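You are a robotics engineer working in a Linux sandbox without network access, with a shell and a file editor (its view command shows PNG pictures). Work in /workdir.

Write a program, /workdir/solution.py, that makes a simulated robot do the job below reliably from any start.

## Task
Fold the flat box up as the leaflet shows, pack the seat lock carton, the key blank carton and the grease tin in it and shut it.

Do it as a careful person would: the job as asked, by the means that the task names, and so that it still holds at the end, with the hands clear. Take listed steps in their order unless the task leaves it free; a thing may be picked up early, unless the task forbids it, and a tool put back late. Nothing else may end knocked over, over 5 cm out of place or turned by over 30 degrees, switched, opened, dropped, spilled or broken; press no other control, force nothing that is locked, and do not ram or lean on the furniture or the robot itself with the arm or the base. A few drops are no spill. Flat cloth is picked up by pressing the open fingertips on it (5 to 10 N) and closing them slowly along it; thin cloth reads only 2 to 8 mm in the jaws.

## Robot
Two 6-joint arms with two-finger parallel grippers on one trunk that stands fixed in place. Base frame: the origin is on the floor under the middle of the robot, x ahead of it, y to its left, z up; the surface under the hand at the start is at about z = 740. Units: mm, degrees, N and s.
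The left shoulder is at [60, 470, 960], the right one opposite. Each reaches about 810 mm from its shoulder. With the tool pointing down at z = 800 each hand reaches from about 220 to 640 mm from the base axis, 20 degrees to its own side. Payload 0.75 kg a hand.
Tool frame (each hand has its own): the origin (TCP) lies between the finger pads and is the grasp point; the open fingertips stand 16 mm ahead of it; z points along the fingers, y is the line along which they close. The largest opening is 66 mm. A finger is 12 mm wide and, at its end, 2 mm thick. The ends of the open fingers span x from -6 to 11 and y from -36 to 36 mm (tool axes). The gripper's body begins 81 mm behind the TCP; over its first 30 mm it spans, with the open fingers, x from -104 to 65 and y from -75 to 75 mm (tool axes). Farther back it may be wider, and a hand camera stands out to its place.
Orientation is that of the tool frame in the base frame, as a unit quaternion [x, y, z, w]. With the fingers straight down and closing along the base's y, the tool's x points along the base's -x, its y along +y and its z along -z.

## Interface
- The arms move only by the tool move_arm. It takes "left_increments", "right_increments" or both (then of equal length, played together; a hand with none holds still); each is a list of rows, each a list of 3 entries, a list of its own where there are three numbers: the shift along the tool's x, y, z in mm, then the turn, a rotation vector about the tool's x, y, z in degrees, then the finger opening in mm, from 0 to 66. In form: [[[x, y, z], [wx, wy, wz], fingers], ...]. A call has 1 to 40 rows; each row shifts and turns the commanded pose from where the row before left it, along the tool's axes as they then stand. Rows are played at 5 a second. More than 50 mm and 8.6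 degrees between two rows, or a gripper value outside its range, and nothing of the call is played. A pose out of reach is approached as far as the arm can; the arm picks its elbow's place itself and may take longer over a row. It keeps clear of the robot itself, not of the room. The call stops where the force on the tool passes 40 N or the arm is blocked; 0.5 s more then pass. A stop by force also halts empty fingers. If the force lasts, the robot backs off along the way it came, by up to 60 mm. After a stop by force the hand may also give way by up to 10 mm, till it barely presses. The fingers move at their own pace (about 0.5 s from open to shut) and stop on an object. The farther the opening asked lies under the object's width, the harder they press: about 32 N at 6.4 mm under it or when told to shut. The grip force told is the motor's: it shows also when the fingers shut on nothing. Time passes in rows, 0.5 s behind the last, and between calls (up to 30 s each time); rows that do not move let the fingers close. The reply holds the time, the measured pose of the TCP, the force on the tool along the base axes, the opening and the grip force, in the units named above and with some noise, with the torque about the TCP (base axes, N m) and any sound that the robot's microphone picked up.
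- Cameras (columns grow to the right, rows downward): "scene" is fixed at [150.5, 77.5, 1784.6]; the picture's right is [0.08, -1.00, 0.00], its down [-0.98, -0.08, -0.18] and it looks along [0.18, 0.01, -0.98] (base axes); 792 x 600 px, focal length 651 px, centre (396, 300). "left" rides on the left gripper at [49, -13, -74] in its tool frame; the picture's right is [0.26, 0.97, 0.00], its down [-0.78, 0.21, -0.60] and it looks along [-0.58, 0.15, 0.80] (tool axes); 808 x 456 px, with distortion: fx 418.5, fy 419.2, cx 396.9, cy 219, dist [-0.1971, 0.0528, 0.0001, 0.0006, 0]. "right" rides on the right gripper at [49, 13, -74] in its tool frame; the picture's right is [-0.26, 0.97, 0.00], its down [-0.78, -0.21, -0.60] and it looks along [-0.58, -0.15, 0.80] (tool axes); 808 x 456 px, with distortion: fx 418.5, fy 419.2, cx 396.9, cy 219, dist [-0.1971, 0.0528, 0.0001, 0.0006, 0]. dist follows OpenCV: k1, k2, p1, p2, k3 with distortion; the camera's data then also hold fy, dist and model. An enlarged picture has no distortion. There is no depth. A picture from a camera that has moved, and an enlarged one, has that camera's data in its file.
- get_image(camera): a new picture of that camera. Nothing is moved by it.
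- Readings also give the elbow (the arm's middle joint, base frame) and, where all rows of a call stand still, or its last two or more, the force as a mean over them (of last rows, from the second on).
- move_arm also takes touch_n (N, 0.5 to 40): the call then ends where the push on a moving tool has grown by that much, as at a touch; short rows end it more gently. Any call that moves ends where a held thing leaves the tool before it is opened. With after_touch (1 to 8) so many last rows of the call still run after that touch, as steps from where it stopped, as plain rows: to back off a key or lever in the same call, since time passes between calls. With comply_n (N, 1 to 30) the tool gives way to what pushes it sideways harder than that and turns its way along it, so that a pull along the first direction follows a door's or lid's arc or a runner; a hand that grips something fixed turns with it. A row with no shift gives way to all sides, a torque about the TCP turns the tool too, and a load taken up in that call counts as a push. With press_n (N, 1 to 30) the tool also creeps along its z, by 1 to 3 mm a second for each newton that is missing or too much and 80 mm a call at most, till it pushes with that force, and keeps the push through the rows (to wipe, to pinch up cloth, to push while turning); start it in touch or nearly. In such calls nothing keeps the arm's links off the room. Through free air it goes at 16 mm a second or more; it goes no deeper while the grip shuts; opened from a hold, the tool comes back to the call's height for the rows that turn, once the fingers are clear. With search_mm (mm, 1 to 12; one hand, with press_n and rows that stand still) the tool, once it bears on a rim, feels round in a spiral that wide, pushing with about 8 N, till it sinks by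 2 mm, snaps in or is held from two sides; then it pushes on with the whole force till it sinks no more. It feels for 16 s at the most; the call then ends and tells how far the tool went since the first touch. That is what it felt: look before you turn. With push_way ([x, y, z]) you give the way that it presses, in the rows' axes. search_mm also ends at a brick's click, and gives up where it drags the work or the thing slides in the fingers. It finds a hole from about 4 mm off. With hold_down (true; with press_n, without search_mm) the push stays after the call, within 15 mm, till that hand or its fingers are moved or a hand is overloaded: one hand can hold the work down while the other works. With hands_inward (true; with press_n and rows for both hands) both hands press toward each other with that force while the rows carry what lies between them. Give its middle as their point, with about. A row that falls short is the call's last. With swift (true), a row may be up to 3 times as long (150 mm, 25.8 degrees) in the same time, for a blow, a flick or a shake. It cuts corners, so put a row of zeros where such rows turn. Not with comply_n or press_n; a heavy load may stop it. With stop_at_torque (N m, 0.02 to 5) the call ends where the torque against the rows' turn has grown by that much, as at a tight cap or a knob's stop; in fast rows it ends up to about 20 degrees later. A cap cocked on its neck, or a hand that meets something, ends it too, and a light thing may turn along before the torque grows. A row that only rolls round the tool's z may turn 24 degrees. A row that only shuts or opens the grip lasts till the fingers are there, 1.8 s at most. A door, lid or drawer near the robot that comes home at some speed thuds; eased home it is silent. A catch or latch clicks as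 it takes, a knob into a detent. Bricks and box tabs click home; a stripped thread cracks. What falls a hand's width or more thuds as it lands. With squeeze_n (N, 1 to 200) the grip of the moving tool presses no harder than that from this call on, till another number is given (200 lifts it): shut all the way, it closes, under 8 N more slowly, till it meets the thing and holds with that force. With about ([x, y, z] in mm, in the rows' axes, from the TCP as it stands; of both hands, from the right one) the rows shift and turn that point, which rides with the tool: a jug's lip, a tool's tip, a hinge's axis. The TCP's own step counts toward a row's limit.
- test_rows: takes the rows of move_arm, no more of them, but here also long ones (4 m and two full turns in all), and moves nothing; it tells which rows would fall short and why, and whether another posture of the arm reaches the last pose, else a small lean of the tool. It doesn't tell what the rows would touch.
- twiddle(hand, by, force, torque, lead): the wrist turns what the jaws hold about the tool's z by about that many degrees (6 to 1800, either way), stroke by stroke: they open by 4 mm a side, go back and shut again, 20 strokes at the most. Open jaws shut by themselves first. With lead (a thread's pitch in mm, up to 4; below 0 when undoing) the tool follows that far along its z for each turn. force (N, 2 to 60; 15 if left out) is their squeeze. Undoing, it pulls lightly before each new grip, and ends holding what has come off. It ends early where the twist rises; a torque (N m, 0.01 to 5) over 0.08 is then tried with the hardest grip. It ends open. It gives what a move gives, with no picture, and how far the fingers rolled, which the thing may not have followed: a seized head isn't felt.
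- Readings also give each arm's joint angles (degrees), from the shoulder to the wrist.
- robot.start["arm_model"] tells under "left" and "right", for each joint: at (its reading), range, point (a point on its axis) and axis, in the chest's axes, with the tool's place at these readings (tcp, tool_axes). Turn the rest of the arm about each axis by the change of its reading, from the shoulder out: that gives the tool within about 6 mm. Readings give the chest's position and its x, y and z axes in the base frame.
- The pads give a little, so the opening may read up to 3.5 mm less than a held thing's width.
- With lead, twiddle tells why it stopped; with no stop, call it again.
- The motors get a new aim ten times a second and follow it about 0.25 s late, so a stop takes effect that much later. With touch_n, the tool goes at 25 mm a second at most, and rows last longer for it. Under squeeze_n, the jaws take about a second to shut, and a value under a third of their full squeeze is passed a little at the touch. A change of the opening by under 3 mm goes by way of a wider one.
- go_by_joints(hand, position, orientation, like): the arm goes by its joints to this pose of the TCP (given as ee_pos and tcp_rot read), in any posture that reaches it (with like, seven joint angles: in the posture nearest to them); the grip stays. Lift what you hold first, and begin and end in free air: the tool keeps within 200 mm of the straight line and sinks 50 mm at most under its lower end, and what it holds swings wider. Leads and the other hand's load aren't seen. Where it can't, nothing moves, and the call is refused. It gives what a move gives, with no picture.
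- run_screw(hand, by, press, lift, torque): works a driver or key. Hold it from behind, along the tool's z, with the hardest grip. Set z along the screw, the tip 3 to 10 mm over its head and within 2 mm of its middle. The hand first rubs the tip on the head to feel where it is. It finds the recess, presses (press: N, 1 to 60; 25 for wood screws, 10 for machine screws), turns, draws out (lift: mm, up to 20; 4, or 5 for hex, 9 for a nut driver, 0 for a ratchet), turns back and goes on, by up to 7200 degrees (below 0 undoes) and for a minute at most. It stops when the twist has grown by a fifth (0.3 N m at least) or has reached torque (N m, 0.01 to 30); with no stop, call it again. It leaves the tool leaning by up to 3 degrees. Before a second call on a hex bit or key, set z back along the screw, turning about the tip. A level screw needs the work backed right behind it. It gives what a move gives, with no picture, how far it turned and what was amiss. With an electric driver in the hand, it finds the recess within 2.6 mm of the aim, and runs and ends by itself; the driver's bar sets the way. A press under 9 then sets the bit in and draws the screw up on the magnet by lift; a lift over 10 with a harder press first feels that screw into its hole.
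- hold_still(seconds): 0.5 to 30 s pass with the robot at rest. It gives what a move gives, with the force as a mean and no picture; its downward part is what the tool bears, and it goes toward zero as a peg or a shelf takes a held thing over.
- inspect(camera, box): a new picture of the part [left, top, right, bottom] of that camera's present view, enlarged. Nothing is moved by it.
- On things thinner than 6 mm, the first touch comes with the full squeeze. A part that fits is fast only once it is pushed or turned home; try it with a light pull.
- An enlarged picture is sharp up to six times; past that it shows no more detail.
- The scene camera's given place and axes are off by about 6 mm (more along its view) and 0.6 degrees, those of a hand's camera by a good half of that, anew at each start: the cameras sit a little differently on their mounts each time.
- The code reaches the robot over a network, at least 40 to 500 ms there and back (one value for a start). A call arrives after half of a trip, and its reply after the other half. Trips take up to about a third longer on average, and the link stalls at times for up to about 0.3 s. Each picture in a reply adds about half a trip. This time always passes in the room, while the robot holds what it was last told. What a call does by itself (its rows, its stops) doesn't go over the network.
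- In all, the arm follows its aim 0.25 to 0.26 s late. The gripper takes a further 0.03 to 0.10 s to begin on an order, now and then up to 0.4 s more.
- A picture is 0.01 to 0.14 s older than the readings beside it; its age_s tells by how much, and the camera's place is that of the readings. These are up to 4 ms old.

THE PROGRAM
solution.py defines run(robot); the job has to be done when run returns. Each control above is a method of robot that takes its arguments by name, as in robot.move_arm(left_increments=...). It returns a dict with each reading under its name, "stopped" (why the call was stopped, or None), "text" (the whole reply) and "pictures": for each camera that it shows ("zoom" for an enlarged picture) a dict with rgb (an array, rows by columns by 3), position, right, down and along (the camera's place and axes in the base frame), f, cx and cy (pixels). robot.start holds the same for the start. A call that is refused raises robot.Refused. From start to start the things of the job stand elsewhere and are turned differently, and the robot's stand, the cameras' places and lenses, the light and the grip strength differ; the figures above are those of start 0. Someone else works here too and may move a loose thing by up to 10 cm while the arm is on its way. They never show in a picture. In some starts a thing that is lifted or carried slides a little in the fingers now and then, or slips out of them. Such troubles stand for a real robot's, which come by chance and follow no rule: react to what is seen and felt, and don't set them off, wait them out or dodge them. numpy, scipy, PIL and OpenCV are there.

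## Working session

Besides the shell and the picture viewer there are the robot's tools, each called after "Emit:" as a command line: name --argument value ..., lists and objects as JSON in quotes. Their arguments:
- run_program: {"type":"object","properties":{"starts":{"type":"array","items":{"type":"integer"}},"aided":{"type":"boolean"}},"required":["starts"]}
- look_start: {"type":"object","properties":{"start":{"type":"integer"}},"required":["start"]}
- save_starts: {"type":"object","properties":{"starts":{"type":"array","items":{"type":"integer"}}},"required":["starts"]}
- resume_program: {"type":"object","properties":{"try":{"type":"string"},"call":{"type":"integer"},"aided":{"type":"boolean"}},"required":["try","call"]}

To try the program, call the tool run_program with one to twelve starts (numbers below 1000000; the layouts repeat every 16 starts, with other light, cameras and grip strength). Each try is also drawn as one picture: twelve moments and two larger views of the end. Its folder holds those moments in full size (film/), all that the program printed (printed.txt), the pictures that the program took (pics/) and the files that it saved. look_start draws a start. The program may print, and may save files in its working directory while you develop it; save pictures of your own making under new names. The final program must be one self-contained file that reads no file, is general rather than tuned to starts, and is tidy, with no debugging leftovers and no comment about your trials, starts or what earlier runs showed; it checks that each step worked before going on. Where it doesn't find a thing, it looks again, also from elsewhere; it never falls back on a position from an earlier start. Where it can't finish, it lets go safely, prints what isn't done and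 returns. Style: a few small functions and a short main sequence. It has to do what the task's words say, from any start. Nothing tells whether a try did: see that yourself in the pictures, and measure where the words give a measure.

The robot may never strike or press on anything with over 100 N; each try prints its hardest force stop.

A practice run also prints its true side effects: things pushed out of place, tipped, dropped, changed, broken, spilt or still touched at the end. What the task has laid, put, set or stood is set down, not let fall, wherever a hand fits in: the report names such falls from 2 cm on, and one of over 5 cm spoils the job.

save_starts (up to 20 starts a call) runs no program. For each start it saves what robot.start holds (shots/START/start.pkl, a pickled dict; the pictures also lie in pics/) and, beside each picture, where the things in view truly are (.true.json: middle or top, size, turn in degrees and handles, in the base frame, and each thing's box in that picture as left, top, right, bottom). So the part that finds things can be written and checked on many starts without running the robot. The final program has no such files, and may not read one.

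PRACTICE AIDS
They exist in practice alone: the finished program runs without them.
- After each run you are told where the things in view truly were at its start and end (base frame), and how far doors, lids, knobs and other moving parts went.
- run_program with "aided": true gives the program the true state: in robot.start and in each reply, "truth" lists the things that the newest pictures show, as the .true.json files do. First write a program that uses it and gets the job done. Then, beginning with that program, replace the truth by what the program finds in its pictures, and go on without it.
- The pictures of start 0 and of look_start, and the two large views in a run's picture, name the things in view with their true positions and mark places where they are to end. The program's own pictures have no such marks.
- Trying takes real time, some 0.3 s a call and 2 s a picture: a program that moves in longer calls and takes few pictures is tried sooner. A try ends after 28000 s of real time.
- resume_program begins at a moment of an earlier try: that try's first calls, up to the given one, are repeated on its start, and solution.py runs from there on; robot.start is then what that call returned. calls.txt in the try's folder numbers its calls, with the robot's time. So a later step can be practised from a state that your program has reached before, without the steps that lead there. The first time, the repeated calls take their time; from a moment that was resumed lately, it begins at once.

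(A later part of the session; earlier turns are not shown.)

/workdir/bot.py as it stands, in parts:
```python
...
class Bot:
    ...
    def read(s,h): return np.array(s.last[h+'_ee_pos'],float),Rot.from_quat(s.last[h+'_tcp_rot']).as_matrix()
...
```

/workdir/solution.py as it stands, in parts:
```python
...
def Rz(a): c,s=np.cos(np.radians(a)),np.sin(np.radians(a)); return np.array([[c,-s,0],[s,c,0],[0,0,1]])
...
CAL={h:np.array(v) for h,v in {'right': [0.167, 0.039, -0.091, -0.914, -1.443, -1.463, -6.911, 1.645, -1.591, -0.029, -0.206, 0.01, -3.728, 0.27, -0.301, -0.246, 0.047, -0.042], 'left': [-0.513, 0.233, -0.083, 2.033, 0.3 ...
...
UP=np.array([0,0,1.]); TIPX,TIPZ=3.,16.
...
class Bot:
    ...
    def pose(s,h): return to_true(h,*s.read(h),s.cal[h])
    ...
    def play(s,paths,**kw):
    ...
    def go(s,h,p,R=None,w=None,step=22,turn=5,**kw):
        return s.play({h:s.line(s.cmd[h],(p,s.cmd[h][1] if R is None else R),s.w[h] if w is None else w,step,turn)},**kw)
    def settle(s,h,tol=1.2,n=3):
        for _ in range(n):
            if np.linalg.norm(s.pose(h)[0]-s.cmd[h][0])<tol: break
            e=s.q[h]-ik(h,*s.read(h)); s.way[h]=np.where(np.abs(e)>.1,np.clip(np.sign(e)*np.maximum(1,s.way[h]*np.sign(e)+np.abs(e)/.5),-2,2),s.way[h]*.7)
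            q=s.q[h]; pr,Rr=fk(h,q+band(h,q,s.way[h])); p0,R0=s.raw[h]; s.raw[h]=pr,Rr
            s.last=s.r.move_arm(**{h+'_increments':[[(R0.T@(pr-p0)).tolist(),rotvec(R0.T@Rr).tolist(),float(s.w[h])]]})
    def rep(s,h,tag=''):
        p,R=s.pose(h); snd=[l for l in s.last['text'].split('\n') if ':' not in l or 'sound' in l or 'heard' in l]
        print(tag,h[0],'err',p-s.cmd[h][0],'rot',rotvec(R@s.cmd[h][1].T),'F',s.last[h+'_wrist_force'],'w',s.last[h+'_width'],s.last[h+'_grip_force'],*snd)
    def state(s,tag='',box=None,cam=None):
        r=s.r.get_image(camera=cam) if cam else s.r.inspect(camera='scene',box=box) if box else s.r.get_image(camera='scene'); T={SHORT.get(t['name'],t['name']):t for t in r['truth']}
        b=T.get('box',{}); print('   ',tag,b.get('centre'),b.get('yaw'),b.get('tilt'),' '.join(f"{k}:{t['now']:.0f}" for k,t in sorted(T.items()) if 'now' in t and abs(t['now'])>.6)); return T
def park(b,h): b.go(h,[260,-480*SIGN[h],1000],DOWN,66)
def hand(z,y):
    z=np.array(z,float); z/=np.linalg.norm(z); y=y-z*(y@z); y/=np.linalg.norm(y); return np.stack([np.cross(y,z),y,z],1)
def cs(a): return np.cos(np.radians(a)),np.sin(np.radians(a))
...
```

View /workdir/pics/m.png

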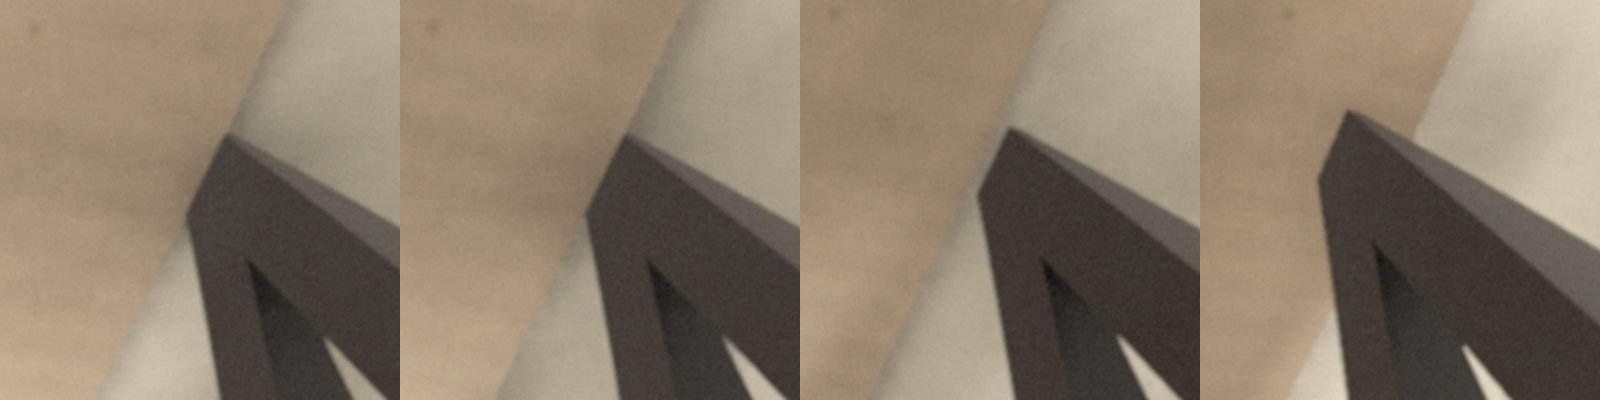

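Emit:
run_program --starts '[0]' --aided true

```text
start 0: the program ran to its end; ended at 55 s after 26 calls; force stops 0; side effects: none; picture: runs/011_start0/film.png
truly, at the start (base frame, mm): flat box middle [374.0, 86.0, 741.0], turned 9.0 degrees; seat lock carton middle [328.0, -274.0, 751.0], turned -96.0 degrees; flat box inside top [374.0, 88.0, 743.0], turned 9.0 degrees; key blank carton middle [487.0, -122.0, 749.0], turned 166.0 degrees; grease tin middle [358.0, 450.0, 750.0], turned -23.0 degrees; flat box inner wall middle [397.0, -58.0, 741.0], turned to 0.0 degrees (shut 90.0, open 0.0); flat box wall top middle [393.0, -32.0, 741.0], turned to -0.0 degrees (shut 90.0, open 0.0); flat box left front ear middle [285.0, -24.0, 741.0], turned to -0.0 degrees (shut 90.0, open 0.0); flat box front wall middle [389.0, -5.0, 741.0], turned to -0.0 degrees (shut 90.0, open 0.0); flat box lid middle [345.0, 264.0, 741.0], turned to 0.0 degrees (shut 90.0, open 0.0); flat box back wall middle [359.0, 178.0, 741.0], turned to -0.0 degrees (shut 90.0, open 0.0); flat box left side middle [270.0, 70.0, 741.0], turned to -0.0 degrees (shut 90.0, open 0.0); flat box right front ear middle [493.0, 9.0, 741.0], turned to -0.0 degrees (shut 90.0, open 0.0); flat box right lid wing middle [438.0, 282.0, 741.0], turned to 0.0 degrees (shut 90.0, open 0.0); flat box left lid wing middle [251.0, 252.0, 741.0], turned to 0.0 degrees (shut 90.0, open 0.0); flat box right back ear middle [463.0, 194.0, 741.0], turned to 0.0 degrees (shut 90.0, open 0.0)
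truly, at the end (base frame, mm): flat box middle [376.0, 91.0, 742.0], turned 10.0 degrees; seat lock carton middle [328.0, -274.0, 751.0], turned -96.0 degrees; flat box inside top [375.0, 92.0, 743.0], turned 10.0 degrees; key blank carton middle [487.0, -122.0, 749.0], turned 166.0 degrees; grease tin middle [358.0, 450.0, 750.0], turned -23.0 degrees; flat box lid flap middle [328.0, 350.0, 742.0], turned to 0.0 degrees (shut 90.0, open 0.0); flat box left lid wing middle [249.0, 254.0, 742.0], turned to 0.0 degrees (shut 90.0, open 0.0); flat box lid middle [343.0, 268.0, 742.0], turned to -0.0 degrees (shut 90.0, open 0.0); flat box right lid wing middle [435.0, 288.0, 742.0], turned to 0.1 degrees (shut 90.0, open 0.0); flat box back wall middle [359.0, 182.0, 742.0], turned to 0.0 degrees (shut 90.0, open 0.0); flat box left back ear middle [256.0, 162.0, 742.0], turned to 0.2 degrees (shut 90.0, open 0.0); flat box right back ear middle [462.0, 200.0, 744.0], turned to 0.1 degrees (shut 90.0, open 0.0)
truly, parts that move: flat box inner wall turns from 90 (shut) to 0 (open) degrees: 0 at the start, 0 to 0 on the way, -0 at the end; flat box wall top turns from 90 (shut) to 0 (open) degrees: -0 at the start, -0 to -0 on the way, -0 at the end; flat box left front ear turns from 90 (shut) to 0 (open) degrees: -0 at the start, -0 to -0 on the way, -0 at the end; flat box front wall turns from 90 (shut) to 0 (open) degrees: -0 at the start, -0 to 0.2 on the way, 0.2 at the end; flat box lid turns from 90 (shut) to 0 (open) degrees: 0 at the start, -0.1 to 0 on the way, -0 at the end; flat box back wall turns from 90 (shut) to 0 (open) degrees: -0 at the start, -0 to 0.1 on the way, 0 at the end; flat box left side turns from 90 (shut) to 0 (open) degrees: -0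 at the start, -0 to -0 on the way, -0 at the end; flat box right front ear turns from 90 (shut) to 0 (open) degrees: -0 at the start, -0 to -0 on the way, -0 at the end
    frame [374.0, 86.0, 741.0] 9.0 0 
press l err [-0.4  0.8  0.3] rot [ 0.1  0.  -0.2] F [7.6, -6.3, 25.3] w 65.9 0.1
pinch l err [-0.4  0.8  0.6] rot [ 0.2  0.2 -0.3] F [-2.1, 2.5, 8.7] w 61.8 8.9
roll l err [0.1 1.  1. ] rot [-0.1  0.  -0.3] F [10.2, -9.5, 10.0] w 60.7 8.8
     [374.0, 86.0, 741.0] 9.0 0 side+:20
19 l err [-3.4  1.3 -1.2] rot [0.1 0.4 0.1] F [2.7, -3.0, 9.6] w 48.1 0.0
     [376.0, 87.0, 741.0] 9.0 0 side+:7
25 l err [-5.3  2.2 -5.2] rot [0.3 0.9 0.2] F [1.8, -3.4, 6.3] w 16.3 0.0
     [382.0, 88.0, 741.0] 10.0 0 side+:7
30 l err [ 3.8  6.5 -3. ] rot [0.1 0.6 1.2] F [10.8, -7.4, 7.1] w 0.0 20.5
     [381.0, 90.0, 741.0] 10.0 0 side+:7
30 l err [9.6 8.1 1. ] rot [-0.  -0.2  1.1] F [10.0, -8.4, 12.6] w 0.0 20.9
     [380.0, 90.0, 741.0] 10.0 0 side+:7
    open [376.0, 91.0, 742.0] 10.0 0 side+:7
    end [376.0, 91.0, 742.0] 10.0 0 
    later [376.0, 91.0, 742.0] 10.0 0
```

```bash
cd /workdir
cat > e4.py <<'E'
def frame(b):
    T=b.state('frame'); t=T['box']; C=np.array([*t['centre'][:2],740.]); B=Rz(t['yaw']); return C,B
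def run(robot):
    b=Bot(robot,CAL); park(b,'right'); h='left'
    Z=[280,150,520,360]; sq,F=13,18
    C=np.array([374,86,740.]); B=Rz(9.15); W=lambda *v:C+B@np.array(v,float)
    u=B@[1,0,0]; H=W(81.5,20,0); sg=1; ph=-2
    def st(phi,w,a=-15,z=2.8,F=0,wc=None):
        c,s=cs(phi); yo=c*u+s*UP; R=hand(s*u-c*UP,sg*yo); tip=H+a*u+z*UP
        return (tip-R@[TIPX,0,TIPZ]+yo*w/2,R,w if wc is None else wc,-F*UP,tip)
    p,R=st(ph,66,z=60)[:2]; b.go(h,p,R,66); b.go(h,st(ph,66,z=10)[0],step=8); b.settle(h)
    b.play({h:[st(ph,66,z=6),st(ph,66,z=3),st(ph,66,F=F/2),st(ph,66,F=F)]}); b.rep(h,'press')
    b.play({h:[st(ph,w,F=F,wc=0) for w in (62,61)]},squeeze_n=sq); b.rep(h,'pinch')
    b.play({h:[st(ph+4*k,60,F=F,wc=0) for k in range(1,7)]}); b.rep(h,'roll'); T=b.state('',cam=h)
    b.play({h:[st(22,66,F=F)]*2+[st(22-4*k,66,F=F) for k in range(1,7)]}); b.rep(h,'back'); T=b.state('',cam=h)
    b.play({h:[st(ph,w,F=F,wc=0) for w in (62,61)]},squeeze_n=8); b.rep(h,'pinch'); T=b.state('',cam=h)
    for phi in (6,14,22,30,38,45):
        w=b.last[h+'_width']
        b.play({h:[st(ph+(phi-ph)*k,w,F=F,wc=0) for k in (.5,1)]}); ph=phi; b.rep(h,f'{phi}'); T=b.state('',cam=h)
        if b.last[h+'_width']<35: break
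    p,R=b.pose(h); w=b.last[h+'_width']; b.go(h,p-5*R[:,2],R,w+3); b.go(h,p-15*R[:,2],R,66); b.state('open',cam=h)
    b.go(h,p-60*R[:,2]+[0,0,30]); park(b,h)
    b.state('end',Z); robot.hold_still(seconds=20); b.state('later',Z)
E
./mk e4.py
```

```text
(no output)
```

Emit:
run_program --starts '[0]' --aided true

```text
start 0: the program ran to its end; ended at 57 s after 31 calls; force stops 0; side effects: none; picture: runs/012_start0/film.png
truly, at the start (base frame, mm): flat box middle [374.0, 86.0, 741.0], turned 9.0 degrees; seat lock carton middle [328.0, -274.0, 751.0], turned -96.0 degrees; flat box inside top [374.0, 88.0, 743.0], turned 9.0 degrees; key blank carton middle [487.0, -122.0, 749.0], turned 166.0 degrees; grease tin middle [358.0, 450.0, 750.0], turned -23.0 degrees; flat box inner wall middle [397.0, -58.0, 741.0], turned to 0.0 degrees (shut 90.0, open 0.0); flat box wall top middle [393.0, -32.0, 741.0], turned to -0.0 degrees (shut 90.0, open 0.0); flat box left front ear middle [285.0, -24.0, 741.0], turned to -0.0 degrees (shut 90.0, open 0.0); flat box front wall middle [389.0, -5.0, 741.0], turned to -0.0 degrees (shut 90.0, open 0.0); flat box lid middle [345.0, 264.0, 741.0], turned to 0.0 degrees (shut 90.0, open 0.0); flat box back wall middle [359.0, 178.0, 741.0], turned to -0.0 degrees (shut 90.0, open 0.0); flat box left side middle [270.0, 70.0, 741.0], turned to -0.0 degrees (shut 90.0, open 0.0); flat box right front ear middle [493.0, 9.0, 741.0], turned to -0.0 degrees (shut 90.0, open 0.0); flat box right lid wing middle [438.0, 282.0, 741.0], turned to 0.0 degrees (shut 90.0, open 0.0); flat box left lid wing middle [251.0, 252.0, 741.0], turned to 0.0 degrees (shut 90.0, open 0.0); flat box right back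 ear middle [463.0, 194.0, 741.0], turned to 0.0 degrees (shut 90.0, open 0.0)
truly, at the end (base frame, mm): flat box middle [368.0, 90.0, 741.0], turned 10.0 degrees; seat lock carton middle [328.0, -274.0, 751.0], turned -96.0 degrees; flat box inside top [368.0, 92.0, 743.0], turned 10.0 degrees; key blank carton middle [487.0, -122.0, 749.0], turned 166.0 degrees; grease tin middle [358.0, 450.0, 750.0], turned -23.0 degrees; flat box lid flap middle [323.0, 349.0, 742.0], turned to -0.0 degrees (shut 90.0, open 0.0); flat box lid middle [337.0, 268.0, 742.0], turned to -0.1 degrees (shut 90.0, open 0.0); flat box left lid wing middle [243.0, 254.0, 742.0], turned to -0.0 degrees (shut 90.0, open 0.0); flat box right lid wing middle [430.0, 287.0, 742.0], turned to 0.0 degrees (shut 90.0, open 0.0); flat box back wall middle [352.0, 181.0, 742.0], turned to 0.1 degrees (shut 90.0, open 0.0); flat box left back ear middle [249.0, 163.0, 742.0], turned to 0.1 degrees (shut 90.0, open 0.0); flat box right back ear middle [453.0, 198.0, 753.0], turned to 0.1 degrees (shut 90.0, open 0.0)
truly, parts that move: flat box inner wall turns from 90 (shut) to 0 (open) degrees: 0 at the start, 0 to 0 on the way, -0 at the end; flat box wall top turns from 90 (shut) to 0 (open) degrees: -0 at the start, -0 to -0 on the way, -0 at the end; flat box left front ear turns from 90 (shut) to 0 (open) degrees: -0 at the start, -0 to -0 on the way, -0 at the end; flat box front wall turns from 90 (shut) to 0 (open) degrees: -0 at the start, -0 to 0.3 on the way, 0.3 at the end; flat box lid turns from 90 (shut) to 0 (open) degrees: 0 at the start, -0.1 to 0 on the way, -0.1 at the end; flat box back wall turns from 90 (shut) to 0 (open) degrees: -0 at the start, -0 to 0.2 on the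 way, 0.1 at the end; flat box left side turns from 90 (shut) to 0 (open) degrees: -0 at the start, -0 to -0 on the way, -0 at the end; flat box right front ear turns from 90 (shut) to 0 (open) degrees: -0 at the start, -0 to -0 on the way, -0 at the end
press l err [-0.2  0.1  0.4] rot [ 0.  -0.1 -0.3] F [9.8, -7.1, 27.8] w 65.9 0.0
pinch l err [-0.1  0.2  0.5] rot [ 0.1  0.  -0.3] F [6.9, -5.7, 11.0] w 61.8 12.6
roll l err [-4.2  1.1 -2. ] rot [0.2 0.7 0.5] F [5.8, -7.1, 11.8] w 44.8 0.1
     [374.0, 87.0, 741.0] 10.0 0 side+:6
back l err [-0.1  3.4  0.2] rot [ 0.6  0.2 -0.7] F [-11.5, 10.8, 26.0] w 65.9 0.1
     [371.0, 89.0, 741.0] 10.0 0 side+:6
pinch l err [-0.4  3.5  0.4] rot [ 0.2  0.1 -0.3] F [4.1, -2.0, 14.4] w 58.1 8.7
     [372.0, 88.0, 741.0] 10.0 0 side+:6
6 l err [0.8 3.4 0.3] rot [ 0.3  0.2 -0.2] F [9.1, -7.8, 12.9] w 57.7 6.6
     [372.0, 88.0, 741.0] 10.0 0 side+:16
14 l err [0.7 3.5 0.7] rot [ 0.3  0.4 -0.3] F [8.9, -6.0, 14.1] w 57.0 9.2
     [372.0, 88.0, 741.0] 10.0 0 side+:26
22 l err [0.6 3.4 0.6] rot [ 0.2  0.4 -0.2] F [8.0, -7.2, 14.1] w 55.9 5.7
     [372.0, 88.0, 741.0] 10.0 0 side+:37
30 l err [0.5 3.4 0.6] rot [ 0.4  0.4 -0.1] F [6.7, -7.2, 13.8] w 53.6 4.5
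     [372.0, 88.0, 741.0] 10.0 0 side+:46
38 l err [2.4 3.5 0.7] rot [ 0.2  0.4 -0.1] F [7.4, -5.3, 16.8] w 50.7 5.4
     [372.0, 88.0, 741.0] 10.0 0 side+:54
45 l err [4.3 3.7 1. ] rot [0.3 0.1 0.1] F [7.3, -3.6, 22.1] w 48.1 6.9
     [372.0, 88.0, 741.0] 10.0 0 side+:61
    open [368.0, 90.0, 741.0] 10.0 0 side+:28
    end [368.0, 90.0, 741.0] 10.0 0 
    later [368.0, 90.0, 741.0] 10.0 0
```

```bash
cd /workdir
python3 - <<'E'
s=open('/workdir/e4.py').read()
i=s.index("    b.play({h:[st(ph+4*k"); 
s=s[:i]+'''    b.play({h:[st(ph+4*k,60,F=F,wc=0) for k in range(1,6)]}); b.rep(h,'roll'); T=b.state('',cam=h)
    b.play({h:[st(18,66,F=F)]*2+[st(18-4*k,66,F=F) for k in range(1,6)]}); b.rep(h,'back'); T=b.state('',cam=h)
    b.play({h:[st(ph,w,F=F,wc=0) for w in (62,61)]},squeeze_n=9); b.rep(h,'pinch')
    b.play({h:[st(phi,np.interp(phi,[0,22,45],[58,56,48]),F=F,wc=0) for phi in np.linspace(2,42,10)]}); b.rep(h,'roll'); T=b.state('',cam=h)
    b.play({h:[st(42,45,F=F,wc=45)]},squeeze_n=60); b.rep(h,'45'); T=b.state('',cam=h)
    for w in (38,30,22,14,6):
        b.play({h:[st(42,w,F=F)]}); b.rep(h,f'w{w}'); T=b.state('',cam=h)
    b.play({h:[st(42,w,F=F) for w in (20,35,50,66)]}); b.rep(h,f'open'); T=b.state('',cam=h)
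    p,R=b.pose(h); b.go(h,p+[0,0,8],R); b.go(h,p+[0,0,60]-u*15,R); b.state('free',cam=h)
    b.go(h,H+UP*130,st(0,0)[1],0); b.state('free',cam=h); robot.hold_still(seconds=20); b.state('later',cam=h)
'''
open('/workdir/e4.py','w').write(s)
E
./mk e4.py
```

```text
(no output)
```

Emit:
run_program --starts '[0]' --aided true

```text
start 0: the program ran to its end; ended at 58 s after 36 calls; force stops 0; side effects: none; picture: runs/013_start0/film.png
truly, at the start (base frame, mm): flat box middle [374.0, 86.0, 741.0], turned 9.0 degrees; seat lock carton middle [328.0, -274.0, 751.0], turned -96.0 degrees; flat box inside top [374.0, 88.0, 743.0], turned 9.0 degrees; key blank carton middle [487.0, -122.0, 749.0], turned 166.0 degrees; grease tin middle [358.0, 450.0, 750.0], turned -23.0 degrees; flat box inner wall middle [397.0, -58.0, 741.0], turned to 0.0 degrees (shut 90.0, open 0.0); flat box wall top middle [393.0, -32.0, 741.0], turned to -0.0 degrees (shut 90.0, open 0.0); flat box left front ear middle [285.0, -24.0, 741.0], turned to -0.0 degrees (shut 90.0, open 0.0); flat box front wall middle [389.0, -5.0, 741.0], turned to -0.0 degrees (shut 90.0, open 0.0); flat box lid middle [345.0, 264.0, 741.0], turned to 0.0 degrees (shut 90.0, open 0.0); flat box back wall middle [359.0, 178.0, 741.0], turned to -0.0 degrees (shut 90.0, open 0.0); flat box left side middle [270.0, 70.0, 741.0], turned to -0.0 degrees (shut 90.0, open 0.0); flat box right front ear middle [493.0, 9.0, 741.0], turned to -0.0 degrees (shut 90.0, open 0.0); flat box right lid wing middle [438.0, 282.0, 741.0], turned to 0.0 degrees (shut 90.0, open 0.0); flat box left lid wing middle [251.0, 252.0, 741.0], turned to 0.0 degrees (shut 90.0, open 0.0); flat box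 right back ear middle [463.0, 194.0, 741.0], turned to 0.0 degrees (shut 90.0, open 0.0)
truly, at the end (base frame, mm): flat box middle [362.0, 89.0, 742.0], turned 11.0 degrees; seat lock carton middle [328.0, -274.0, 751.0], turned -96.0 degrees; flat box inside top [361.0, 91.0, 743.0], turned 11.0 degrees; key blank carton middle [487.0, -122.0, 749.0], turned 166.0 degrees; grease tin middle [358.0, 450.0, 750.0], turned -23.0 degrees; flat box right side middle [464.0, 109.0, 749.0], turned to 19.7 degrees (shut 90.0, open 0.0); flat box right back ear middle [446.0, 199.0, 749.0], turned to 0.1 degrees (shut 90.0, open 0.0); flat box right front ear middle [481.0, 16.0, 749.0], turned to 0.1 degrees (shut 90.0, open 0.0); flat box back wall middle [344.0, 180.0, 742.0], turned to 0.0 degrees (shut 90.0, open 0.0); flat box front wall middle [379.0, -2.0, 742.0], turned to 0.5 degrees (shut 90.0, open 0.0); flat box wall top middle [384.0, -28.0, 742.0], turned to 0.1 degrees (shut 90.0, open 0.0); flat box right lid wing middle [420.0, 287.0, 742.0], turned to 0.0 degrees (shut 90.0, open 0.0); box leaflet middle [670.0, 75.0, 873.0], turned -90.0 degrees; flat box inner wall middle [389.0, -54.0, 742.0], turned to 0.1 degrees (shut 90.0, open 0.0); flat box lid middle [328.0, 266.0, 742.0], turned to 0.0 degrees (shut 90.0, open 0.0); flat box left side middle [258.0, 70.0, 741.0], turned to -0.0 degrees (shut 90.0, open 0.0)
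truly, parts that move: flat box inner wall turns from 90 (shut) to 0 (open) degrees: 0 at the start, 0 to 0.1 on the way, 0.1 at the end; flat box wall top turns from 90 (shut) to 0 (open) degrees: -0 at the start, -0 to 0.1 on the way, 0.1 at the end; flat box left front ear turns from 90 (shut) to 0 (open) degrees: -0 at the start, -0 to -0 on the way, -0 at the end; flat box front wall turns from 90 (shut) to 0 (open) degrees: -0 at the start, -0 to 0.5 on the way, 0.5 at the end; flat box lid turns from 90 (shut) to 0 (open) degrees: 0 at the start, -0.2 to 0 on the way, 0 at the end; flat box back wall turns from 90 (shut) to 0 (open) degrees: -0 at the start, -0 to 0.3 on the way, 0 at the end; flat box left side turns from 90 (shut) to 0 (open) degrees: -0 at the start, -0 to -0 on the way, -0 at the end; flat box right front ear turns from 90 (shut) to 0 (open) degrees: -0 at the start, -0 to 0.1 on the way, 0.1 at the end
press l err [-0.8  0.4  0.2] rot [ 0.2  0.3 -0. ] F [-9.7, 8.1, 26.2] w 65.9 0.0
pinch l err [0.8 0.3 0.6] rot [-0.2 -0.3  0. ] F [12.1, -9.8, 12.2] w 62.2 11.5
roll l err [-3.4  1.3 -1.3] rot [0.  0.6 0.3] F [4.3, -6.2, 11.1] w 45.9 0.1
     [376.0, 88.0, 741.0] 10.0 0 side+:6
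back l err [-0.   3.   0.4] rot [ 0.5  0.3 -0.6] F [-11.0, 10.2, 25.2] w 65.9 0.0
     [371.0, 89.0, 741.0] 10.0 0 side+:6
pinch l err [0.1 3.1 0.5] rot [ 0.1  0.  -0.2] F [3.0, -1.2, 14.4] w 58.8 1.1
roll l err [4.2 3.3 2.1] rot [0.1 0.2 0.4] F [4.7, -3.0, 23.6] w 50.3 5.8
     [373.0, 88.0, 741.0] 10.0 0 side+:60
STOP stopped in row 1 (left hand): the held thing left the tool; the commanded pose is now the 
45 l err [0. 0. 0.] rot [0. 0. 0.] F [0.6, -1.6, 1.6] w 46.6 0.0
     [364.0, 89.0, 741.0] 10.0 0 side+:26
w38 l err [6.9 6.1 1.3] rot [-0.   0.2  0.8] F [6.0, -2.1, 22.8] w 35.1 0.1
     [364.0, 89.0, 742.0] 10.0 0 side+:21
w30 l err [6.1 6.4 0.6] rot [-0.2 -0.   0.8] F [4.6, -2.4, 24.7] w 27.4 0.0
     [365.0, 89.0, 742.0] 10.0 0 side+:19
w22 l err [6.5 6.5 0.3] rot [-0.2  0.1  0.8] F [5.8, -3.7, 24.7] w 19.2 0.1
     [365.0, 89.0, 741.0] 10.0 0 side+:19
w14 l err [6.9 6.9 0.5] rot [-0.1  0.1  0.7] F [5.2, -1.2, 24.2] w 11.5 0.1
     [366.0, 90.0, 741.0] 10.0 0 side+:19
w6 l err [7.4 7.5 0.7] rot [-0.3  0.1  0.7] F [6.3, -3.6, 22.4] w 4.1 0.1
     [366.0, 90.0, 741.0] 10.0 0 side+:19
open l err [4.8 7.8 0.8] rot [-0.5  0.3  1.4] F [1.0, 3.4, 13.7] w 64.0 0.1
     [364.0, 89.0, 741.0] 11.0 0 side+:19
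    free [362.0, 89.0, 742.0] 11.0 0 side+:20
    free [362.0, 89.0, 742.0] 11.0 0 side+:20
    later [362.0, 89.0, 742.0] 11.0 0 side+:20
```

```bash
cd /workdir
cat > e4.py <<'E'
def run(robot):
    b=Bot(robot,CAL); park(b,'right'); h='left'
    Z=[280,150,520,360]; sq,F=11,16
    C=np.array([374,86,740.]); B=Rz(9.15); W=lambda *v:C+B@np.array(v,float)
    u=B@[1,0,0]; H=W(81.5,20,0); sg=1; ph=-3
    def st(phi,w,a=-15,z=2.8,F=0,wc=None):
        c,s=cs(phi); yo=c*u+s*UP; R=hand(s*u-c*UP,sg*yo); tip=H+a*u+z*UP
        return (tip-R@[TIPX,0,TIPZ]+yo*w/2,R,w if wc is None else wc,-F*UP,tip)
    p,R=st(ph,66,z=60)[:2]; b.go(h,p,R,66); b.go(h,st(ph,66,z=10)[0],step=8); b.settle(h)
    b.play({h:[st(ph,66,z=6),st(ph,66,z=3),st(ph,66,F=F/2),st(ph,66,F=F)]}); b.rep(h,'press')
    for top,n,sq in ((14,3,11),(28,6,9)):
        b.play({h:[st(ph,w,F=F,wc=0) for w in (62,61)]},squeeze_n=sq); b.rep(h,'pinch'); w=b.last[h+'_width']
        b.play({h:[st(a,w-a*a/200,F=F,wc=0) for a in np.linspace(ph,top,n+1)[1:]]}); b.rep(h,'roll'); T=b.state('',cam=h)
        b.play({h:[st(top,66,F=F)]*2+[st(a,66,F=F) for a in np.linspace(top,ph,n+1)[1:]]}); b.rep(h,'back'); T=b.state('',cam=h)
    b.play({h:[st(ph,w,F=F,wc=0) for w in (62,58)]},squeeze_n=9); b.rep(h,'pinch'); w=b.last[h+'_width']
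    b.play({h:[st(a,w-a*a/100,F=F,wc=0) for a in np.linspace(ph,27,7)[1:]]}); b.rep(h,'roll'); T=b.state('',cam=h)
    b.play({h:[st(a,w,a=x,F=8,wc=0) for a,w,x in ((25,35,-13),(21,22,-9),(17,10,-5),(13,3,-2),(10,3,-2))]},squeeze_n=40); b.rep(h,'close'); T=b.state('',cam=h)
    ph=10
    for top in (25,40,50):
        b.play({h:[st(a,3,a=-2,z=5,F=3,wc=0) for a in np.linspace(ph,top,4)[1:]]}); ph=top; b.rep(h,f'{top}'); T=b.state('',cam=h)
    b.play({h:[st(a,3,a=-2,z=6,wc=0) for a in np.linspace(ph,0,10)[1:]]}); T=b.state('',cam=h)
    p,R=b.cmd[h]; b.go(h,p+[0,0,5],R,50); b.go(h,p+[0,0,80],R,66); b.state('free',cam=h); robot.hold_still(seconds=20); b.state('later',cam=h)
E
./mk e4.py
```

```text
(no output)
```

Emit:
run_program --starts '[0]' --aided true

```text
start 0: the program ran to its end; ended at 58 s after 32 calls; force stops 0; side effects: none; picture: runs/014_start0/film.png
truly, at the start (base frame, mm): flat box middle [374.0, 86.0, 741.0], turned 9.0 degrees; seat lock carton middle [328.0, -274.0, 751.0], turned -96.0 degrees; flat box inside top [374.0, 88.0, 743.0], turned 9.0 degrees; key blank carton middle [487.0, -122.0, 749.0], turned 166.0 degrees; grease tin middle [358.0, 450.0, 750.0], turned -23.0 degrees; flat box inner wall middle [397.0, -58.0, 741.0], turned to 0.0 degrees (shut 90.0, open 0.0); flat box wall top middle [393.0, -32.0, 741.0], turned to -0.0 degrees (shut 90.0, open 0.0); flat box left front ear middle [285.0, -24.0, 741.0], turned to -0.0 degrees (shut 90.0, open 0.0); flat box front wall middle [389.0, -5.0, 741.0], turned to -0.0 degrees (shut 90.0, open 0.0); flat box lid middle [345.0, 264.0, 741.0], turned to 0.0 degrees (shut 90.0, open 0.0); flat box back wall middle [359.0, 178.0, 741.0], turned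 to -0.0 degrees (shut 90.0, open 0.0); flat box left side middle [270.0, 70.0, 741.0], turned to -0.0 degrees (shut 90.0, open 0.0); flat box right front ear middle [493.0, 9.0, 741.0], turned to -0.0 degrees (shut 90.0, open 0.0); flat box right lid wing middle [438.0, 282.0, 741.0], turned to 0.0 degrees (shut 90.0, open 0.0); flat box left lid wing middle [251.0, 252.0, 741.0], turned to 0.0 degrees (shut 90.0, open 0.0); flat box right back ear middle [463.0, 194.0, 741.0], turned to 0.0 degrees (shut 90.0, open 0.0)
truly, at the end (base frame, mm): flat box middle [364.0, 82.0, 741.0], turned 10.0 degrees; seat lock carton middle [328.0, -274.0, 751.0], turned -96.0 degrees; flat box inside top [364.0, 84.0, 743.0], turned 10.0 degrees; key blank carton middle [487.0, -122.0, 749.0], turned 166.0 degrees; grease tin middle [358.0, 450.0, 750.0], turned -23.0 degrees; flat box right side middle [463.0, 99.0, 756.0], turned to 37.3 degrees (shut 90.0, open 0.0); flat box right back ear middle [447.0, 190.0, 756.0], turned to 0.1 degrees (shut 90.0, open 0.0); flat box right front ear middle [478.0, 5.0, 756.0], turned to -0.0 degrees (shut 90.0, open 0.0); flat box back wall middle [348.0, 174.0, 742.0], turned to 0.1 degrees (shut 90.0, open 0.0); flat box front wall middle [379.0, -9.0, 742.0], turned to 0.6 degrees (shut 90.0, open 0.0); flat box wall top middle [384.0, -36.0, 742.0], turned to -0.1 degrees (shut 90.0, open 0.0); flat box right lid wing middle [427.0, 279.0, 742.0], turned to 0.0 degrees (shut 90.0, open 0.0); box leaflet middle [670.0, 75.0, 873.0], turned -90.0 degrees; flat box inner wall middle [388.0, -62.0, 742.0], turned to -0.0 degrees (shut 90.0, open 0.0); flat box lid middle [334.0, 260.0, 742.0], turned to -0.1 degrees (shut 90.0, open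 0.0); flat box left side middle [260.0, 65.0, 742.0], turned to 0.2 degrees (shut 90.0, open 0.0)
truly, parts that move: flat box inner wall turns from 90 (shut) to 0 (open) degrees: 0 at the start, 0 to 0 on the way, -0 at the end; flat box wall top turns from 90 (shut) to 0 (open) degrees: -0 at the start, -0.1 to -0 on the way, -0.1 at the end; flat box left front ear turns from 90 (shut) to 0 (open) degrees: -0 at the start, -0 to -0 on the way, -0 at the end; flat box front wall turns from 90 (shut) to 0 (open) degrees: -0 at the start, -0 to 0.6 on the way, 0.6 at the end; flat box lid turns from 90 (shut) to 0 (open) degrees: 0 at the start, -0.3 to 0 on the way, -0.1 at the end; flat box back wall turns from 90 (shut) to 0 (open) degrees: -0 at the start, -0 to 0.3 on the way, 0.1 at the end; flat box left side turns from 90 (shut) to 0 (open) degrees: -0 at the start, -0 to 0.2 on the way, 0.2 at the end; flat box right front ear turns from 90 (shut) to 0 (open) degrees: -0 at the start, -0 to -0 on the way, -0 at the end
press l err [ 0.3 -0.4  1.1] rot [ 0.  -0.2  0.4] F [4.9, -5.2, 26.0] w 65.1 0.0
pinch l err [2.9 1.1 0.8] rot [-0.2 -0.6  0.2] F [14.0, -10.8, 9.5] w 57.7 7.8
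roll l err [2.4 3.3 0.8] rot [-0.3  0.3  0.8] F [9.5, -8.6, 9.8] w 56.2 8.0
     [373.0, 88.0, 741.0] 10.0 0 side+:20
back l err [0.9 2.4 1.2] rot [ 0.6 -0.2 -0.2] F [-12.9, 10.0, 23.5] w 65.1 0.1
     [370.0, 88.0, 741.0] 10.0 0 side+:3
pinch l err [2.7 2.7 0.9] rot [ 0.  -0.2  0.2] F [8.0, -5.7, 10.1] w 51.1 8.9
roll l err [4.6 6.1 1.4] rot [-0.4  0.2  1.1] F [7.2, -5.3, 8.1] w 47.0 3.6
     [365.0, 88.0, 741.0] 11.0 0 side+:34
back l err [1.6 4.3 1.2] rot [ 0.8 -0.1  0.3] F [-13.8, 13.3, 26.1] w 64.8 0.0
     [361.0, 88.0, 741.0] 11.0 0 side+:13
pinch l err [0.8 3.8 0.8] rot [0.2 0.3 0.2] F [8.9, -6.3, 12.6] w 44.0 5.4
roll l err [6.6 6.3 2.9] rot [-0.6  0.3  0.8] F [10.2, -7.4, 11.1] w 43.7 8.0
     [363.0, 88.0, 741.0] 12.0 0 side+:41
close l err [14.5  7.2 10.4] rot [-0.4 -1.1  1.9] F [-0.3, 4.8, 20.2] w 30.0 32.3
     [362.0, 88.0, 741.0] 12.0 0 side+:31
25 l err [11.3  2.8 18.9] rot [-1.  -1.2  1.2] F [2.4, -2.0, 16.5] w 22.9 32.4
     [362.0, 86.0, 741.0] 11.0 0 side+:52
40 l err [ 8.9 -3.4 23.7] rot [-0.7 -1.6  0.3] F [-6.0, 6.3, 30.8] w 22.9 32.1
     [366.0, 83.0, 741.0] 9.0 0 side+:67
50 l err [ 7.  -7.  25.7] rot [-0.5 -2.  -0.5] F [-8.4, 6.3, 32.4] w 22.9 32.2
     [368.0, 81.0, 741.0] 9.0 0 side+:77
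     [364.0, 82.0, 741.0] 10.0 0 side+:47
    free [364.0, 82.0, 741.0] 10.0 0 side+:37
    later [364.0, 82.0, 741.0] 10.0 0 side+:37
```

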